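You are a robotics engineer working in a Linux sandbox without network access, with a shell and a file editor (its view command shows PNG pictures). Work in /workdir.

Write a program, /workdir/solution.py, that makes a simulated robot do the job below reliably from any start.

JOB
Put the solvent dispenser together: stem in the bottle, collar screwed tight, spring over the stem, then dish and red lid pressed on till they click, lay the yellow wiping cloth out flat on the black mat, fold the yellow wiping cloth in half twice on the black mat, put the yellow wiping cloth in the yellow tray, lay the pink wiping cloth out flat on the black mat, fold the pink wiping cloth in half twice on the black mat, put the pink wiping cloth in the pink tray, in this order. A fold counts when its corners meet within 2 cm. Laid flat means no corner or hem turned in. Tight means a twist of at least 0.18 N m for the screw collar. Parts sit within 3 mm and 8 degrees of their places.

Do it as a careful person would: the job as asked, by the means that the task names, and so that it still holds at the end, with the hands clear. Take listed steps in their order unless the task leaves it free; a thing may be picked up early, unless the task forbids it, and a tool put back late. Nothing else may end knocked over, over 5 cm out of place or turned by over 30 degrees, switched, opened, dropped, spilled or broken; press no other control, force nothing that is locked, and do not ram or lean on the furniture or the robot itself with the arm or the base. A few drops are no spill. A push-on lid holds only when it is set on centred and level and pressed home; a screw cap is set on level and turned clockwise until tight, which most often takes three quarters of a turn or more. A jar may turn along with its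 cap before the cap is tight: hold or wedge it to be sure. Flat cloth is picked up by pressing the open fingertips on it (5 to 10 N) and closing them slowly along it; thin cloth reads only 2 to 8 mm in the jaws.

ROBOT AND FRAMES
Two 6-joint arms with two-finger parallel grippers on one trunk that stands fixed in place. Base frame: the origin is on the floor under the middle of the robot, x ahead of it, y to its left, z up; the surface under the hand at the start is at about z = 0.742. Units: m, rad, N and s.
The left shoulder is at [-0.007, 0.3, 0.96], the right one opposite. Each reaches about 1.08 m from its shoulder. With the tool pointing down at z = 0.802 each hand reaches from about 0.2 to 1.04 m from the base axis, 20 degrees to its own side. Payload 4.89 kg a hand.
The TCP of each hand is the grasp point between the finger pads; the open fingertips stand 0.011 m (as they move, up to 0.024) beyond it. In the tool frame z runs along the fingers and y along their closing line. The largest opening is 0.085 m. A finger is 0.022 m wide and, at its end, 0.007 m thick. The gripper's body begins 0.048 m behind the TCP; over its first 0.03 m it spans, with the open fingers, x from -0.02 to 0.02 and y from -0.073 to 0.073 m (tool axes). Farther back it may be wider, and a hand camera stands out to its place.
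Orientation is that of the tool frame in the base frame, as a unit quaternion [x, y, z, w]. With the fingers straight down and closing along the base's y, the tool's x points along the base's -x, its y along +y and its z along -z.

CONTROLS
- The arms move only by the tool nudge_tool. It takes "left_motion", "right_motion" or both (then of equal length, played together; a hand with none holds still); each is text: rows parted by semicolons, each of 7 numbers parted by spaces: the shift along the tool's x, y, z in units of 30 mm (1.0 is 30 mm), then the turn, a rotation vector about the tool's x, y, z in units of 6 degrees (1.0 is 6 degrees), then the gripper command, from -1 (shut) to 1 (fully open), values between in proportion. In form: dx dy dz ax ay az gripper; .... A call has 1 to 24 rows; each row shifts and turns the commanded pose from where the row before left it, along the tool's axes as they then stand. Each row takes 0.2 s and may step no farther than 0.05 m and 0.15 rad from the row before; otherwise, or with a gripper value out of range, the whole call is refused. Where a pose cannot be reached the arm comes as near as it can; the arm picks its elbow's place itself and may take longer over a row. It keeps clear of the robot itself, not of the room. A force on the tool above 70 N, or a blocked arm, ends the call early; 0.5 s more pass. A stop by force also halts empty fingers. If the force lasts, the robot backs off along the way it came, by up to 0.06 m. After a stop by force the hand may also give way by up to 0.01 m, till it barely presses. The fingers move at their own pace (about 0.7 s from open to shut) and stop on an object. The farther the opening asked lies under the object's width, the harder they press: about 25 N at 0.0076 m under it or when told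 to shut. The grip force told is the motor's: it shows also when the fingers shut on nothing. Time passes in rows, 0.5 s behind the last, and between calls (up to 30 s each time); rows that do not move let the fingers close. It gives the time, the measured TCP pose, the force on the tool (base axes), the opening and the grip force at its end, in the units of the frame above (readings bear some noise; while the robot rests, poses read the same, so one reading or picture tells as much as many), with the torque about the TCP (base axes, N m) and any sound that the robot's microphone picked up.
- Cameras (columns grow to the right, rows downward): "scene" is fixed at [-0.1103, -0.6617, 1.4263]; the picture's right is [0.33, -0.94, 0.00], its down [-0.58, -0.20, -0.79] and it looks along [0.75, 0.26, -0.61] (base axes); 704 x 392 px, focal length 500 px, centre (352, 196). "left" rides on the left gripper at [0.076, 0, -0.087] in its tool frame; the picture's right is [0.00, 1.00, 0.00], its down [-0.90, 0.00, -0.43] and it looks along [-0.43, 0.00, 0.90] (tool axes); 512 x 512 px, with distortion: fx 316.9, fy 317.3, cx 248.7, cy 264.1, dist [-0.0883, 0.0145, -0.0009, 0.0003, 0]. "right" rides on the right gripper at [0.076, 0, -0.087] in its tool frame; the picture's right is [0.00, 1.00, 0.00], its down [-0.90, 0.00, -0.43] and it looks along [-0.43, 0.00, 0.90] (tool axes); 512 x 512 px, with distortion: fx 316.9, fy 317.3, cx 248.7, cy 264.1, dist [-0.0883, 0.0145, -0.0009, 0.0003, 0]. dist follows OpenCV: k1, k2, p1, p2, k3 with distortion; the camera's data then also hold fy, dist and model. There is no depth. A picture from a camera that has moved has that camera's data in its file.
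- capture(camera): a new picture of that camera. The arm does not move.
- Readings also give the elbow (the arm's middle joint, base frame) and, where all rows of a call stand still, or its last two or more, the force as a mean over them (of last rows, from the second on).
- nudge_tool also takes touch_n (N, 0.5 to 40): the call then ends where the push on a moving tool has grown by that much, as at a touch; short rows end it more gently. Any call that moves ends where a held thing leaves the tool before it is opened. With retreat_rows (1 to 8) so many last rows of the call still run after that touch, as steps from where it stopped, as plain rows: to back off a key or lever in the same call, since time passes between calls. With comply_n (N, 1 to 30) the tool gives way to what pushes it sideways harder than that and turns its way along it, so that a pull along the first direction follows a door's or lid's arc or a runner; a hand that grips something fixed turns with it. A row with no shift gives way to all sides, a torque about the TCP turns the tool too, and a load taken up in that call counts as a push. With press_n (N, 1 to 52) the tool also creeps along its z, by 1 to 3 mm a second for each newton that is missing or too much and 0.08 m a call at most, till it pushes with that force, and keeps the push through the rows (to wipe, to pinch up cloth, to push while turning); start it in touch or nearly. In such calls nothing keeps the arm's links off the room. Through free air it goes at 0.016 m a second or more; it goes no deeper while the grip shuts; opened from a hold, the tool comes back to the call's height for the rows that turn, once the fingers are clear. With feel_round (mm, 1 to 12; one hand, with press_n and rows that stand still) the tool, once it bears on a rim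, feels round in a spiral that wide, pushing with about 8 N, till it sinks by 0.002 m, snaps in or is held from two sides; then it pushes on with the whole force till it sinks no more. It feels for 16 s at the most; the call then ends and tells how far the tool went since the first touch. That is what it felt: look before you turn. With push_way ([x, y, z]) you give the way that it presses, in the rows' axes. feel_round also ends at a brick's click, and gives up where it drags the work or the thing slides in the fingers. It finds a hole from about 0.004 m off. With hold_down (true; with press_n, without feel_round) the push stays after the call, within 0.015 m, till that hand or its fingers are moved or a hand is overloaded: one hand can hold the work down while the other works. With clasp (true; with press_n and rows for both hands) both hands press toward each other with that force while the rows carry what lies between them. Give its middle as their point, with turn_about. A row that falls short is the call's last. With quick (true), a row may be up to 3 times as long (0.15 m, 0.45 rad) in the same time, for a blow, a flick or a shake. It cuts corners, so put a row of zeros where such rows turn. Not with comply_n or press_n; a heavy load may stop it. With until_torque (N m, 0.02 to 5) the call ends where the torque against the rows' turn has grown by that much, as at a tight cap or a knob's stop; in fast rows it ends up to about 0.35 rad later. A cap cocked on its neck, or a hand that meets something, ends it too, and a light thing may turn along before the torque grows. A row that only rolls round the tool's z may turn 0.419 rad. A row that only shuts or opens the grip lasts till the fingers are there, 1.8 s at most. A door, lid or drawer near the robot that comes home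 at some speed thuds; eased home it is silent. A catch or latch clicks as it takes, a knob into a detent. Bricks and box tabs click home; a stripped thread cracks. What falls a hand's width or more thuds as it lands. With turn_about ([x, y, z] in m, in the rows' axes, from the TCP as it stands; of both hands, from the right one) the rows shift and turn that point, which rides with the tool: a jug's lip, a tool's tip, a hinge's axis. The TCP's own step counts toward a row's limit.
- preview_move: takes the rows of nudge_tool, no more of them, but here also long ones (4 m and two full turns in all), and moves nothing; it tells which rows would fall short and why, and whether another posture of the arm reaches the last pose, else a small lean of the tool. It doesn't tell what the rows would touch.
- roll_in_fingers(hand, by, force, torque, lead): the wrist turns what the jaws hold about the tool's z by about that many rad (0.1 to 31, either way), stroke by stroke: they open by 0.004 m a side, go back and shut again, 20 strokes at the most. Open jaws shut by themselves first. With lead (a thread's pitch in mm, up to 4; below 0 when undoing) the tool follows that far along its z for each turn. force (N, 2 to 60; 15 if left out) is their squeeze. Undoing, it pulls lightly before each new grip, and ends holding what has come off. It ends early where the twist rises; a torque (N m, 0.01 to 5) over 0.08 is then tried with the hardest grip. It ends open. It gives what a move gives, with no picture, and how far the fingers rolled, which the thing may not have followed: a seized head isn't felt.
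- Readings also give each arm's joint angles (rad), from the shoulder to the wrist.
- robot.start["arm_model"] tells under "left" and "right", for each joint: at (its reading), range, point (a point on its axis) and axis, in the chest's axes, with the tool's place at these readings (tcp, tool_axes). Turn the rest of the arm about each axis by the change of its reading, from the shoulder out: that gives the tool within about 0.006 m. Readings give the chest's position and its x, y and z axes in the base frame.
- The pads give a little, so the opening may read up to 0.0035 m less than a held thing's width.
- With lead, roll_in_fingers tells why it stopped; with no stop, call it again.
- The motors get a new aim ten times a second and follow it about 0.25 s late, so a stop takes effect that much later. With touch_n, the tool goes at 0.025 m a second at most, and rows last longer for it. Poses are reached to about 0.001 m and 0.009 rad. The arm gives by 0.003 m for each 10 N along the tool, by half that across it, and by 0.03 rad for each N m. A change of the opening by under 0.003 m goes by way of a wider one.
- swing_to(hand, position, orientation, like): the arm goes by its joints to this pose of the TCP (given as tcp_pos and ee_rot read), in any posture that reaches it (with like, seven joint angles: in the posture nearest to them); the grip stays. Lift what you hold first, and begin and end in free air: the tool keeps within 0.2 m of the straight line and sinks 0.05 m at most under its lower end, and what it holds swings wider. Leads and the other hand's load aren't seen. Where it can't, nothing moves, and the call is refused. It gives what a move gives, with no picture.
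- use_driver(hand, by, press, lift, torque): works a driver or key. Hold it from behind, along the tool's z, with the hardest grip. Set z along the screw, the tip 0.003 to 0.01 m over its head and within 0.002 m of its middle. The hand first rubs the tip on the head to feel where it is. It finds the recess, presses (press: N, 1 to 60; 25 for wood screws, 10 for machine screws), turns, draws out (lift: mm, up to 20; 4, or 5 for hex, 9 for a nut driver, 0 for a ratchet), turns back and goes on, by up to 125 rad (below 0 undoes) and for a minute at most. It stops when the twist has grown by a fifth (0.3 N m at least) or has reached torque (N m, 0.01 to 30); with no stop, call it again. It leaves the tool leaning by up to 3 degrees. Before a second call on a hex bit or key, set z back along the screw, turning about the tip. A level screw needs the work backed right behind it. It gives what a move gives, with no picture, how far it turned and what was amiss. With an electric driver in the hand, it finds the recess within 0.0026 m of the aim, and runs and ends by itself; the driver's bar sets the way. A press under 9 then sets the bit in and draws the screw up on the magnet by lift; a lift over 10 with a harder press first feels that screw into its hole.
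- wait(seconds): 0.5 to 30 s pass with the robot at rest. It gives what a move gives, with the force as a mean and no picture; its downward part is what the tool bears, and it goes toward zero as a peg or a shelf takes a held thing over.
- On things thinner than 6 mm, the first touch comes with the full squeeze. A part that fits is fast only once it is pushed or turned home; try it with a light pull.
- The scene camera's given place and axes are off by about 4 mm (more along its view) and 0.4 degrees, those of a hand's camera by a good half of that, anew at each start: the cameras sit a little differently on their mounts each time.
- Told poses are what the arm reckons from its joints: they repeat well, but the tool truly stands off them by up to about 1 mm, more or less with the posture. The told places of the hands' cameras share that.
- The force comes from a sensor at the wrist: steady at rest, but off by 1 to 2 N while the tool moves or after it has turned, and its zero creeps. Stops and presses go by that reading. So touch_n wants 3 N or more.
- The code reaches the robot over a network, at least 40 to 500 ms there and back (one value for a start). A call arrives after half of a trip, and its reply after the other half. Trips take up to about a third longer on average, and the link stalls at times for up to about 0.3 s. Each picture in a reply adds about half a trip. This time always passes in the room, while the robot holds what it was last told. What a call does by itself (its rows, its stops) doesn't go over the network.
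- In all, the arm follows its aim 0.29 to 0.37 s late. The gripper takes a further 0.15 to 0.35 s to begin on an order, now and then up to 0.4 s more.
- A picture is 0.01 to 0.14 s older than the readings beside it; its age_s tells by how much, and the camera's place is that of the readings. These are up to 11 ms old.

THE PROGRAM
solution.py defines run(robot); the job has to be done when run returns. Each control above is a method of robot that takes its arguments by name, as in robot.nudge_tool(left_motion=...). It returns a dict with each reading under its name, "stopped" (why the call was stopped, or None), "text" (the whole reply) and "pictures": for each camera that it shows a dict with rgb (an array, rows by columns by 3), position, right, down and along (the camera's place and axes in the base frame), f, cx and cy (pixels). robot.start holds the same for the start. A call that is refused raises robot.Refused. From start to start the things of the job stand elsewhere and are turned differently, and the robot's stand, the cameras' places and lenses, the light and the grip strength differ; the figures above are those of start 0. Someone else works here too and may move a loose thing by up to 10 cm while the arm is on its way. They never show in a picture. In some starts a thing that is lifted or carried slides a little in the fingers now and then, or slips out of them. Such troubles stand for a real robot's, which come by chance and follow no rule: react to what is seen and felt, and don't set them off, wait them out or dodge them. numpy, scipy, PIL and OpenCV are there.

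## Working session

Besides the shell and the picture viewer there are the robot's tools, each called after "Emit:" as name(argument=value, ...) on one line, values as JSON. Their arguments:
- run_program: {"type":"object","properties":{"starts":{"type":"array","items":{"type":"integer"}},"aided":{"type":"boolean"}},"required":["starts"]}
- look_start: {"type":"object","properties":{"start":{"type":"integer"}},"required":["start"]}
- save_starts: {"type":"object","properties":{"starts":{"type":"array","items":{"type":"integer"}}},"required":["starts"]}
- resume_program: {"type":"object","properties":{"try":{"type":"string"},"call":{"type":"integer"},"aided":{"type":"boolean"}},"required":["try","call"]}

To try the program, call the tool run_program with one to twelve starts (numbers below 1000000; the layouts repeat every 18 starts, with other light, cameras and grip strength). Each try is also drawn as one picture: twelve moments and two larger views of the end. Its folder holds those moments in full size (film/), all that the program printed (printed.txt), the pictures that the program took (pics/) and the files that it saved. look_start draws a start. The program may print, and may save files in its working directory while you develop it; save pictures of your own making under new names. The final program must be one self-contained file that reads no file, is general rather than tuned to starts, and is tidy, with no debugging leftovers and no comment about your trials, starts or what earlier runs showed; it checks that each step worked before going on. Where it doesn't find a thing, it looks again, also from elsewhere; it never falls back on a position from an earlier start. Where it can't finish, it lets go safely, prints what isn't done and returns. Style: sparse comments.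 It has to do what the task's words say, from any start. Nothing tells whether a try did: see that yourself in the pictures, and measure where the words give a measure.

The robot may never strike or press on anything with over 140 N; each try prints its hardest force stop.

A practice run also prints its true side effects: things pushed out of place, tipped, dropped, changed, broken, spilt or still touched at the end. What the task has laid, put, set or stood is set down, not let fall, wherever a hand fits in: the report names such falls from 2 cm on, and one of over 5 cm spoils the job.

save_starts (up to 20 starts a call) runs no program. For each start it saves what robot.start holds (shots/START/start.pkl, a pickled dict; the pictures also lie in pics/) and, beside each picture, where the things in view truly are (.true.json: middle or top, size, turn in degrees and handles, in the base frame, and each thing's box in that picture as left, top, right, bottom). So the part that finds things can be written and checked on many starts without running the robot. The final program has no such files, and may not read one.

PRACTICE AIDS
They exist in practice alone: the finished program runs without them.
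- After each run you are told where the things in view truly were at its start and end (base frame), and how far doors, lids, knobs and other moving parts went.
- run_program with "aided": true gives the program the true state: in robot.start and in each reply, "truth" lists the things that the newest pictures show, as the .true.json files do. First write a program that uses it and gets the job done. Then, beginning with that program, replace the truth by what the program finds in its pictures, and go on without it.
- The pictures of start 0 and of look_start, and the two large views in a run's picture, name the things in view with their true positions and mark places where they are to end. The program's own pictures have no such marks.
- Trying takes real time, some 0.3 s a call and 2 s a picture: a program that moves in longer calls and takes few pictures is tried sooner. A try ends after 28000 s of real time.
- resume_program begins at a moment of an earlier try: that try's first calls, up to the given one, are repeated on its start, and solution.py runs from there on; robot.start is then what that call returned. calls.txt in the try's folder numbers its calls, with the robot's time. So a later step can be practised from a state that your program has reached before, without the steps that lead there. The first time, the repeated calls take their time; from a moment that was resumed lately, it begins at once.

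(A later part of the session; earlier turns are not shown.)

```bash
cd /workdir && ls && wc -l src/*.py && python3 story.py 038
```

```text
__pycache__
build.sh
cam.py
lay.py
mock.py
mont.py
off.py
pics
r.sh
r2.py
runs
shots
sol_032.py
sol_034.py
sol_036.py
sol_038.py
solution.py
src
start0
story.py
t2.py
t3.py
t4.py
t5.py
t6.py
t7.py
t8.py
t9.py
t_see.py
tmp
toy
z1.py
z10.py
z11.py
z12.py
z13.py
z14.py
z15.py
z16.py
z17.py
z18.py
z19.py
z2.py
z20.py
z21.py
z22.py
z23.py
z24.py
z25.py
z26.py
z27.py
z28.py
z29.py
z3.py
z30.py
z31.py
z32.py
z4.py
z5.py
z6.py
z7.py
z8.py
z9.py
   189 src/base.py
    88 src/c0.py
    58 src/cdbg.py
   537 src/cloth.py
   209 src/csee.py
    86 src/dbg.py
   438 src/disp.py
    30 src/main.py
     1 src/p.py
   138 src/rig.py
   237 src/see.py
    53 src/x1.py
    37 src/x10.py
   115 src/x11.py
    23 src/x12.py
    13 src/x13.py
    83 src/x14.py
    36 src/x15.py
    76 src/x16.py
   122 src/x2.py
   109 src/x3.py
     9 src/x4.py
    15 src/x5.py
    69 src/x6.py
   116 src/x7.py
    49 src/x8.py
    98 src/x9.py
  3034 total
start1047 [DISPENSER DONE 239.5]
    (.34) PICK p2 lA rQ (.49) RELAY p2/3 (.75) RELAY p2/2 (.92) unroll (.98) RELAY miss (.95) PICK p2 lA rQ (.66) RELAY p2/2 (.95) unroll (.97) p2/2 F1 !!ners of the yellow cloth do not meet 559.2!! (.52) PICK p2 lA rQ (.36) PICK p3 lA rQ (.64) RELAY p2/2 (.94) unroll (.98) p2/2 F1 sc6.5 F2 mat 8/est8 sc7.9 tray 21/est23 !!loth does not lie folded in its tray 843.5!! (.26) PICK p2 lA rQ (.59) RELAY p2/2 (.93) unroll (.95) p2/2 F1 sc4.3 F2 mat 16/est17 sc8.5 tray 25/est23 !!oth does not lie folded in its tray 1076.9!! !!there were too many attempts 1086.1!!
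start1048 [DISPENSER DONE 199.3]
    (.33) PICK p4 lA rQ (.67) RELAY p2/3 (.96) unroll (.99) RELAY p2/2 (.91) unroll (.99) p2/2 F1 sc4.8 F2 mat 32/est24 SETTLE sc8.4 F2 mat 27/est17 sc4.1 tray 21/est23 !!loth does not lie folded in its tray 482.9!! (.26) PICK p2 lA rQ (.64) RELAY p3/6 (.62) RELAY p2/2 (.65) PICK p2 lA rQ- rQ (.54) RELAY p2/2 (.93) unroll (.98) p2/2 F1 !!ners of the yellow cloth do not meet 835.3!! (.52) PICK miss (.51) PICK miss (.5) PICK p2 lA rQ (.54) RELAY p2/3 (.56) RELAY p2/3 (.52) PICK p4 lA rQ (.52) !!there were too many attempts 1107.0!! !!there were too many attempts 1115.8!!
start1049 [DISPENSER DONE 246.8]
    (.34) PICK p3 lA rQ (.34) PICK p2 lA rQ (.52) RELAY p2/2 (.92) unroll (.98) p2/2 F1 sc12.9 F2 mat 46/est38 SETTLE sc3.9 F2 mat 56/est43 !!ners of the yellow cloth do not meet 551.1!! (.25) PICK p2 lA rA lA rQ (.32) PICK p4 lA rQ (.45) PICK p2 lA rQ (.55) RELAY p2/2 (.84) unroll (.84) RELAY p2/2 (.94) unroll (.98) p2/2 F1 sc8.0 F2 mat 44/est99 SETTLE sc3.7 F2 mat 57/est37 !!ers of the yellow cloth do not meet 1049.3!! !!there were too many attempts 1059.2!!
start1050 LOST stem LOST stem [DISPENSER DONE 297.8]
    (.32) PICK p2 lA rQ (.33) PICK p2 lA rQ- rQ (.51) RELAY p2/2 (.95) unroll (.99) RELAY p2/2 (.96) unroll (1.0) p2/2 F1 !!ners of the yellow cloth do not meet 593.8!! (.53) PICK miss (.53) PICK p2 lA rQ (.6) RELAY p3/2 (.98) unroll (.99) p2/2 F1 sc10.4 F2 mat 18/est17 sc10.4 tray 17/est15 [CLOTH DONE yellow 835.5]
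    (.27) PICK p3 lA- lA rQ (.65) RELAY p2/4 (.97) unroll (.99) p2/2 F1 sc8.0 F2 mat 6/est4 sc10.4 tray 11/est12 [CLOTH DONE pink 1063.8]
   
start1051 [DISPENSER DONE 216.0]
    (.34) PICK p3 lA rQ (.63) RELAY p2/3 (.93) unroll (.98) p2/2 F1 sc5.6 F2 mat 11/est13 sc6.8 tray 10/est10 [CLOTH DONE yellow 453.0]
    (.31) PICK miss (.31) PICK p2 lA rQ- rQ (.53) RELAY miss (.52) RELAY p3/2 (.46) PICK p2 lA rQ (.59) RELAY p2/2 (.8) unroll (.95) smooth (.97) smooth (.98) RELAY p2/2 (.86) unroll (.94) RELAY p2/2 (.87) unroll (.97) smooth (.98) smooth (.98) PICK p2 lA rQ (.58) PICK p2 lA rQ (.33) !!there were too many attempts 1059.0!! !!there were too many attempts 1068.1!!
start1052 [DISPENSER DONE 238.4]
    (.34) PICK p5 lA rQ (.36) PICK miss (.37) PICK p2 lA rA lA rQ (.64) RELAY p3/2 (.93) unroll (.97) p2/2 F1 sc3.8 F2 mat 31/est35 SETTLE sc7.7 F2 !!ners of the yellow cloth do not meet 654.0!! (.26) PICK miss (.25) PICK miss (.25) PICK p2 lA rQ (.62) RELAY p3/3 (.94) unroll (.99) p2/2 F1 sc4.6 F2 !!ners of the yellow cloth do not meet 913.9!! (.26) PICK p2 lA rQ (.77) RELAY p2/2 (.9) !!there were too many attempts 1055.4!! !!there were too many attempts 1067.1!!
start1053 [DISPENSER DONE 208.1]
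    (.33) PICK p4 lA rQ (.55) RELAY p2/3 (.92) unroll (.98) p2/2 F1 sc3.6 F2 mat 23/est20 SETTLE sc5.2 F2 mat 15/est6 sc6.8 tray 6/est5 [CLOTH DONE yellow 448.9]
    (.28) PICK p2 lA rQ (.55) RELAY miss (.52) RELAY p3/3 (.89) unroll (1.0) p2/2 F1 !!orners of the pink cloth do not meet 622.4!! (.53) PICK miss (.53) PICK p2 lA rQ- rQ (.51) RELAY miss (.51) RELAY p3/4 (.49) PICK p2 lA rQ (.52) RELAY p2/2 (.94) unroll (.99) smooth (1.0) p2/2 F1 sc8.8 F2 mat 27/est30 SETTLE sc4.8 F2 mat 26/est26 !!rners of the pink cloth do not meet 1005.5!! (.26) PICK miss (.26) PICK p2 !! cloth was not carried to its place 1065.4!! !!there were too many attempts 1075.8!!
start1054 [DISPENSER DONE 246.0]
    (.32) PICK p5 lA rQ (.57) RELAY p2/2 (.95) unroll (.97) p2/2 F1 sc8.8 F2 mat 25/est26 SETTLE sc2.4 F2 mat 26/est24 !!ners of the yellow cloth do not meet 481.0!! (.27) PICK p2 lA rQ (.49) RELAY p2/2 (.91) unroll (.97) p2/2 F1 sc7.6 F2 mat 8/est10 sc10.4 tray 14/est15 [CLOTH DONE yellow 726.8]
    (.3) PICK p2 lA rQ (.33) PICK p2 lA rQ (.48) PICK miss (.48) PICK p2 lA rQ (.6) RELAY p2/2 (.96) !!there were too many attempts 1060.5!! !!there were too many attempts 1069.7!!
start1055 [DISPENSER DONE 218.7]
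    (.34) PICK p4 lA rQ (.55) RELAY p2/2 (.91) unroll (.98) p2/2 F1 !!ners of the yellow cloth do not meet 399.0!! (.54) PICK p2 lA rQ (.36) PICK miss (.35) PICK p2 lA rQ (.59) RELAY p2/2 (.92) unroll (1.0) p2/2 F1 !!ners of the yellow cloth do not meet 683.2!! (.54) PICK miss (.52) PICK p2 lA- lA rQ (.68) RELAY p3/8 (.62) PICK miss (.62) RELAY p4/4 (.63) PICK p2 lA rQ (.4) PICK miss (.41) PICK p2 lA- lA- lA rQ (.36) !!there were too many attempts 1106.4!! !!there were too many attempts 1115.5!!
start1056 [DISPENSER DONE 226.4]
    (.37) PICK p3 lA rQ (.63) RELAY p2/2 (.8) unroll (.9) RELAY p3/2 (.9) unroll (.98) p2/2 F1 sc4.3 F2 mat 11/est8 sc4.3 tray 17/est19 [CLOTH DONE yellow 485.3]
    (.29) PICK miss (.32) PICK p2 lA- lA- lA rQ (.58) RELAY p2/2 (.84) unroll (.89) RELAY p2/2 (.92) unroll (.98) p2/2 F1 sc8.9 F2 mat 25/est15 sc6.5 tray 26/est19 [CLOTH DONE pink 820.2]
   
start1057 [DISPENSER DONE 232.5]
    (.34) PICK p4 lA rQ (.4) PICK p1 !!w cloth was not carried to its place 342.6!! (.29) PICK p3 lA rQ (.34) PICK p2 lA rQ (.6) RELAY p2/2 (.33) PICK p3 lA rQ- rQ (.55) RELAY p3/2 (.93) unroll (.97) RELAY p2/3 (.92) unroll (.97) p2/2 F1 sc10.4 F2 mat 27/est30 SETTLE sc8.0 F2 mat 27/est28 !!ners of the yellow cloth do not meet 799.7!! (.25) PICK miss (.24) PICK p2 lA rQ- rQ (.52) RELAY p3/3 (.56) RELAY p3/2 (.47) PICK p2 lA rQ (.59) RELAY p3/2 (.85) !!there were too many attempts 1067.9!! !!there were too many attempts 1075.6!!
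start1058 [DISPENSER DONE 295.8]
    (.34) PICK p3 lA rQ (.38) PICK miss (.38) PICK p2 lA rQ (.59) RELAY p3/2 (.94) unroll (.98) p2/2 F1 sc7.6 F2 mat 26/est14 sc4.4 tray 29/est15 [CLOTH DONE yellow 597.5]
    (.29) PICK p2 lA rQ (.54) RELAY p2/3 (.82) unroll (.82) RELAY p2/3 (.91) unroll (.98) p2/2 F1 sc3.6 F2 mat 16/est19 sc6.4 tray 20/est22 !!loth does not lie folded in its tray 857.8!! (.26) PICK miss (.26) PICK p4 lA rQ (.71) RELAY p2/3 (.95) p2/2 F1 sc3.2 F2 !!rners of the pink cloth do not meet 1088.0!! !!there were too many attempts 1096.0!!
```

```bash
cd /workdir && cat src/base.py src/rig.py src/main.py
```

```text
import math

import cv2
import numpy as np
from scipy import ndimage
from scipy.optimize import least_squares
from scipy.spatial.transform import Rotation

TABLE_Z = 0.740
MAT_Z = 0.742
MAT_SIDE = 0.35
TABLE_TINT = np.array([0.86, 1.0, 0.865])
UP = np.array([0.0, 0.0, 1.0])
GAP_MAX = 0.085
GIVE = 0.0003
TIME_LIMIT = 2000
HANDS = ("left", "right")
FINGER_OUTLINE = ((0, 450), (140, 450), (95, 345), (95, 295), (145, 295), (265, 385), (265, 515), (0, 515))


class Trouble(Exception):
    """A step did not work."""


def vec(*v):
    return np.array(v, float)


def unit(v):
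    v = np.asarray(v, float)
    return v / (np.linalg.norm(v) + 1e-12)


def norm(v):
    return float(np.linalg.norm(v))


def at(p, z):
    return vec(p[0], p[1], z)


def heading(a):
    return vec(math.cos(a), math.sin(a), 0.0)


def bearing(v):
    return math.atan2(v[1], v[0])


def wrap(a):
    return (a + math.pi) % (2 * math.pi) - math.pi


def turn(rv):
    return Rotation.from_rotvec(rv).as_matrix()


def rotvec(R):
    return Rotation.from_matrix(R).as_rotvec()


def down(yaw=0.0, pitch=0.0, roll=0.0):
    """Tool orientation: fingers down, the camera looking along yaw; pitch lifts the fingers that way."""
    return turn(UP * yaw) @ turn(vec(0, -pitch, 0)) @ turn(vec(roll, 0, 0)) @ np.diag([-1.0, 1.0, -1.0])


def angles(R):
    """The yaw, pitch and roll from which down() makes R."""
    M = R @ np.diag([-1.0, 1.0, -1.0])
    return vec(math.atan2(M[1, 0], M[0, 0]), math.asin(np.clip(M[2, 0], -1, 1)), math.atan2(M[2, 1], M[2, 2]))


def tip_length(opening):
    """How far the fingertips stand beyond the TCP."""
    return float(np.interp(opening, (0, 0.02, 0.04, 0.06, 0.085), (0.0237, 0.0237, 0.022, 0.0185, 0.0105)))


def lean(R, toward, angle):
    """R, tipped so that the fingers point by angle toward a level direction."""
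    return turn(np.cross(-UP, unit(at(toward, 0))) * angle) @ R


def hand_points(opening):
    """Points on the fingers, the gripper's body and the camera, in the tool frame."""
    tip = tip_length(opening)
    out = []
    for back in np.arange(0, 0.075, 0.008):
        outer = np.interp(back, (0.015, 0.06), (opening / 2 + 0.008, 0.05 + 0.27 * opening))
        out += [(x, side * y, tip - back) for x in (-0.013, 0, 0.013) for side in (-1, 1) for y in (opening / 2, outer)]
    out += [(x, y, -0.048) for x in (-0.02, 0.02) for y in np.linspace(-0.065, 0.065, 9)]
    for a in np.arange(12) * math.pi / 6:
        out += [(0.042 * math.cos(a), 0.042 * math.sin(a), -0.075)]
        out += [(0.076 + r * math.cos(a), r * math.sin(a), -0.075) for r in (0.012, 0.028)]
    return np.array(out)


class Kinematics:
    """Forward and inverse kinematics of one arm."""

    def __init__(self, model, chest):
        keep = [i for i, a in enumerate(model["axis"]) if norm(a) > 0.5]
        self.keep = keep
        self.home = np.array(model["at"])[keep]
        self.range = np.array(model["range"])[keep]
        self.point = np.array(model["point"])[keep] + chest
        self.axis = np.array([unit(model["axis"][i]) for i in keep])
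        self.tcp = np.array(model["tcp"]) + chest
        self.tool = Rotation.from_matrix(np.array(model["tool_axes"]).T).as_matrix()
        self.spin = -np.sign(self.axis[-1] @ self.tool[:, 2])

    def forward(self, q):
        R, t = np.eye(3), np.zeros(3)
        points, axes = [], []
        for p, a, d in zip(self.point, self.axis, q - self.home):
            points.append(R @ p + t)
            axes.append(R @ a)
            J = cv2.Rodrigues(a * d)[0]
            t = t + R @ (p - J @ p)
            R = R @ J
        return R @ self.tcp + t, R @ self.tool, np.array(points), np.array(axes)

    def inverse(self, p, R, q):
        """The joint angles for a pose, followed from q; None if they are out of reach or range."""
        q = np.array(q, float)
        for _ in range(60):
            pc, Rc, points, axes = self.forward(q)
            e = np.r_[p - pc, 0.3 * cv2.Rodrigues(R @ Rc.T)[0].ravel()]
            if norm(e) < 3e-4:
                inside = (q > self.range[:, 0] + 0.04) & (q < self.range[:, 1] - 0.04)
                return q if inside.all() else None
            J = np.vstack([np.cross(axes, pc - points).T, 0.3 * axes.T])
            dq = np.linalg.solve(J.T @ J + 1e-4 * np.eye(6), J.T @ e)
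            q += dq * min(1.0, 0.35 / np.abs(dq).max())
            q[2] = max(q[2], 0.02)
        return None


def white_balance(rgb):
    """Colour gains from a picture taken straight down: roughly by the gripper's grey body, then by the table."""
    body = rgb[492:510, 190:320].mean((0, 1)) + 0.5
    gains = body[1] / body
    smooth = cv2.blur(rgb, (5, 5)) * gains + 0.5
    tint = smooth / smooth[..., 1:2]
    table = (np.abs(tint - TABLE_TINT).max(-1) < 0.1) & (smooth[..., 1] > 110)
    return gains * TABLE_TINT / np.median(tint[table], 0) if table.mean() > 0.02 else gains


class View:
    """One picture with its camera."""

    def __init__(self, data, gains=1.0):
        self.rgb = np.clip(data["rgb"] * gains, 0, 255).astype(np.uint8)
        self.K = np.array([[data["f"], 0, data["cx"]], [0, data.get("fy", data["f"]), data["cy"]], [0, 0, 1.0]])
        self.dist = np.array(data.get("dist", np.zeros(5)), float)
        self.pos = np.array(data["position"], float)
        self.R = Rotation.from_matrix(np.array([data["right"], data["down"], data["along"]]).T).as_matrix()
        self.shades = Shades(self.rgb)
        self.free = np.ones(self.rgb.shape[:2], np.float32)
        for side in (1, -1):
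            cv2.fillPoly(self.free, [np.array([(252 + side * u, v) for u, v in FINGER_OUTLINE])], 0)

    def project(self, P):
        P = np.asarray(P, float)
        c = (P - self.pos) @ self.R
        z = np.maximum(c[..., 2], 1e-3)
        x, y = np.clip(c[..., 0] / z, -2, 2), np.clip(c[..., 1] / z, -2, 2)
        k1, k2, p1, p2, k3 = self.dist
        r2 = x * x + y * y
        s = 1 + r2 * (k1 + r2 * (k2 + r2 * k3))
        u = x * s + 2 * p1 * x * y + p2 * (r2 + 2 * x * x)
        v = y * s + p1 * (r2 + 2 * y * y) + 2 * p2 * x * y
        return np.stack([self.K[0, 0] * u + self.K[0, 2], self.K[1, 1] * v + self.K[1, 2]], -1)

    def rays(self, uv):
        uv = np.asarray(uv, float)
        n = cv2.undistortPointsIter(uv.reshape(-1, 1, 2), self.K, self.dist, None, None, (3, 15, 1e-8)).reshape(-1, 2)
        return (np.c_[n, np.ones(len(n))] @ self.R.T).reshape(uv.shape[:-1] + (3,))

    def on_level(self, uv, z):
        r = self.rays(uv)
        return self.pos + r * ((z - self.pos[2]) / np.minimum(r[..., 2:], -1e-6))

    def between(self, P, z):
        """Where the lines of sight to points pass the height z."""
        return self.pos + (P - self.pos) * (self.pos[2] - z) / (self.pos[2] - P[..., 2:])

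    def sample(self, image, P, how=cv2.INTER_LINEAR):
        uv = self.project(P).astype(np.float32)
        return cv2.remap(image, uv[..., 0], uv[..., 1], how)


class Rig:
    """Moves the arms along paths given in the base frame and takes the pictures."""

    def __init__(self, robot):
        self.robot = robot
        self.now = robot.start
        chest = np.array(robot.start["chest position"])
        self.kin = {h: Kinematics(robot.start["arm_model"][h], chest) for h in HANDS}
        self.opening = {h: self.gap(h) for h in HANDS}
        self.bias = {h: np.zeros(3) for h in HANDS}
        self.gains = {h: white_balance(robot.start["pictures"][h]["rgb"]) for h in HANDS}
        self.pushing = {h: 0 for h in HANDS}
        self.snaps = self.bumps = 0
        self.short = False
        self.wall = math.inf
        self.seed = {h: self.joints(h) for h in HANDS}
        for h in HANDS:
            middle = self.kin[h].inverse(vec(0.62, 0.25 if h == "left" else -0.35, 0.95), down(), self.seed[h])
            self.seed[h] = self.seed[h] if middle is None else middle

    def pose(self, hand):
        return np.array(self.now[hand + "_tcp_pos"]), Rotation.from_quat(self.now[hand + "_ee_rot"]).as_matrix()

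    def gap(self, hand):
        return self.now[hand + "_finger_gap"]

    def joints(self, hand):
        return np.array(self.now[hand + "_joint angles"])[self.kin[hand].keep]

    def twist(self, hand):
        return self.now[hand + "_torque"][2]

    def call(self, name, **args):
        try:
            self.now = getattr(self.robot, name)(**args)
        except self.robot.Refused as why:
            raise Trouble("a move was refused: %s" % why)
        self.snaps += "snap" in self.now["text"]
        self.short = "out of reach" in self.now["text"]
        self.bumps += "passed its limit" in (self.now["stopped"] or "")
        if self.bumps > 2:
            self.bumps = 0
            raise Trouble("the arm keeps running into something")
        return self.now

    def check_time(self):
        if self.now["time_s"] > TIME_LIMIT:
            raise Trouble("there were too many attempts")

    def look(self, hand):
        shot = self.robot.capture(camera=hand)
        self.shot = shot  #D
        view = View(shot["pictures"][hand], self.gains[hand])
        view.pos -= self.pose(hand)[1] @ self.bias[hand]
        return view

    def reaches(self, hand, p, R, opening=GAP_MAX):
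        foremost = max((hand_points(opening) @ R[0]).max(), 0.058 - 0.12 * R[0, 2], 0.058 - 0.36 * R[0, 2])
        if p[0] + foremost > self.wall - 0.004:
            return False
        kin = self.kin[hand]
        yaw, pitch, roll = angles(R)
        q = kin.inverse(p, R, self.seed[hand] + vec(0, 0, 0, 0, 0, kin.spin * yaw))
        return q is not None and q[2] > 0.25

    def leaning(self, hand, p, R, opening=GAP_MAX):
        """The pose, leant outward as far as the arm needs to reach it and to stay off the wall."""
        for angle in np.radians(np.arange(0, 60, 3)):
            leant = lean(R, p - self.kin[hand].point[0], angle)
            if self.reaches(hand, p, leant, opening):
                return p, leant
        raise Trouble("a place is out of reach")

    def rows(self, hand, poses):
        p, R = self.pose(hand)
        out = []
        for p1, R1, opening in poses:
            grip = np.clip(2 * opening / GAP_MAX - 1, -1, 1)
            row = np.r_[R.T @ (p1 - p) / 0.03, rotvec(R.T @ R1) / math.radians(6), grip]
            out.append(" ".join("%.4f" % v for v in row))
            p, R = p1, R1
        return out

    def play(self, paths, step=0.045, swing=0.135, spin=0.4, **options):
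        """paths: for each hand, equally many waypoints (position, orientation[, opening]), played together."""
        poses = {h: [] for h in paths}
        last = {h: (self.pose(h)[0], angles(self.pose(h)[1])) for h in paths}
        for marks in zip(*paths.values()):
            goals = {h: (m[0], angles(m[1])) for h, m in zip(paths, marks)}
            count = 1
            for h, (p, e) in goals.items():
                d = np.abs(e - last[h][1])
                way = norm(p - last[h][0])
                most = spin if way + d[1] + d[2] + abs(e[1]) + abs(e[2]) < 1e-6 else swing
                count = max(count, math.ceil(way / step), math.ceil(math.hypot(d[0] + d[2], d[1]) / most))
            for h, m in zip(paths, marks):
                (p0, e0), (p1, e1) = last[h], goals[h]
                if len(m) > 2:
                    self.opening[h] = m[2]
                poses[h] += [(p0 + t * (p1 - p0), down(*(e0 + t * (e1 - e0))), self.opening[h])
                             for t in np.arange(1, count + 1) / count]
            last = goals
        total = len(next(iter(poses.values())))
        size = math.ceil(total / math.ceil(total / 24))
        rows = {h: self.rows(h, poses[h]) for h in paths}
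        for i in range(0, total, size):
            self.call("nudge_tool", **{h + "_motion": ";".join(rows[h][i:i + size]) for h in paths}, **options)
            if self.now["stopped"] or self.short:
                break
        return self.now["stopped"]

    def move(self, hand, *marks, **options):
        return self.play({hand: marks}, **options)

    def grip(self, hand, opening):
        self.opening[hand] = opening
        self.call("nudge_tool", **{hand + "_motion": "0 0 0 0 0 0 %.4f" % np.clip(2 * opening / GAP_MAX - 1, -1, 1)})
        return self.gap(hand)

    def press(self, hand, force, rows=3, **options):
        p, R = self.pose(hand)
        self.pushing[hand] = force
        return self.move(hand, *[(p, R)] * rows, press_n=force, push_way=[float(v) for v in R.T @ -UP], **options)

    def roll(self, hand, angle, force):
        """Turns the tool clockwise round its own axis while it presses."""
        count = math.ceil(angle / 0.25)
        row = "0 0 0 0 0 %.4f %.4f" % (angle / count / math.radians(6), 2 * self.opening[hand] / GAP_MAX - 1)
        self.call("nudge_tool", **{hand + "_motion": ";".join([row] * count)}, press_n=force)

    def ease(self, hand):
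        """Takes the push of the last press off."""
        p, R = self.pose(hand)
        if self.pushing[hand]:
            self.move(hand, (p + UP * GIVE * self.pushing[hand], R))
        self.pushing[hand] = 0


def clear_hands(rig):
    """Opens the hands and takes them up and away from the work."""
    for hand in HANDS:
        p, R = rig.pose(hand)
        rig.grip(hand, min(GAP_MAX, rig.gap(hand) + 0.03))
        rig.move(hand, rig.leaning(hand, at(p, max(p[2], 0.96)), R, rig.gap(hand)), PARK[hand])


def run(robot):
    rig = Rig(robot)
    todo = ["the dispenser", "the yellow cloth", "the pink cloth"]
    try:
        dispenser = Dispenser(rig, find_the_mat(rig))
        log("mat", dispenser.mat)  #D
        dispenser.assemble()
        todo.pop(0)
        log("DISPENSER DONE", rig.now["time_s"])  #D
        for colour in ("yellow", "pink"):
            Cloth(rig, dispenser.mat, colour, dispenser.towers()).put_away()
            todo.pop(0)
            log("CLOTH DONE", colour, rig.now["time_s"])  #D
    except Trouble as why:
        print("Not done: %s, because %s." % (", ".join(todo), why))
        log("FAILED", why, rig.now["time_s"])  #D
    try:
        clear_hands(rig)
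    except Trouble as why:
        print("The hands are not clear, because %s." % why)
```

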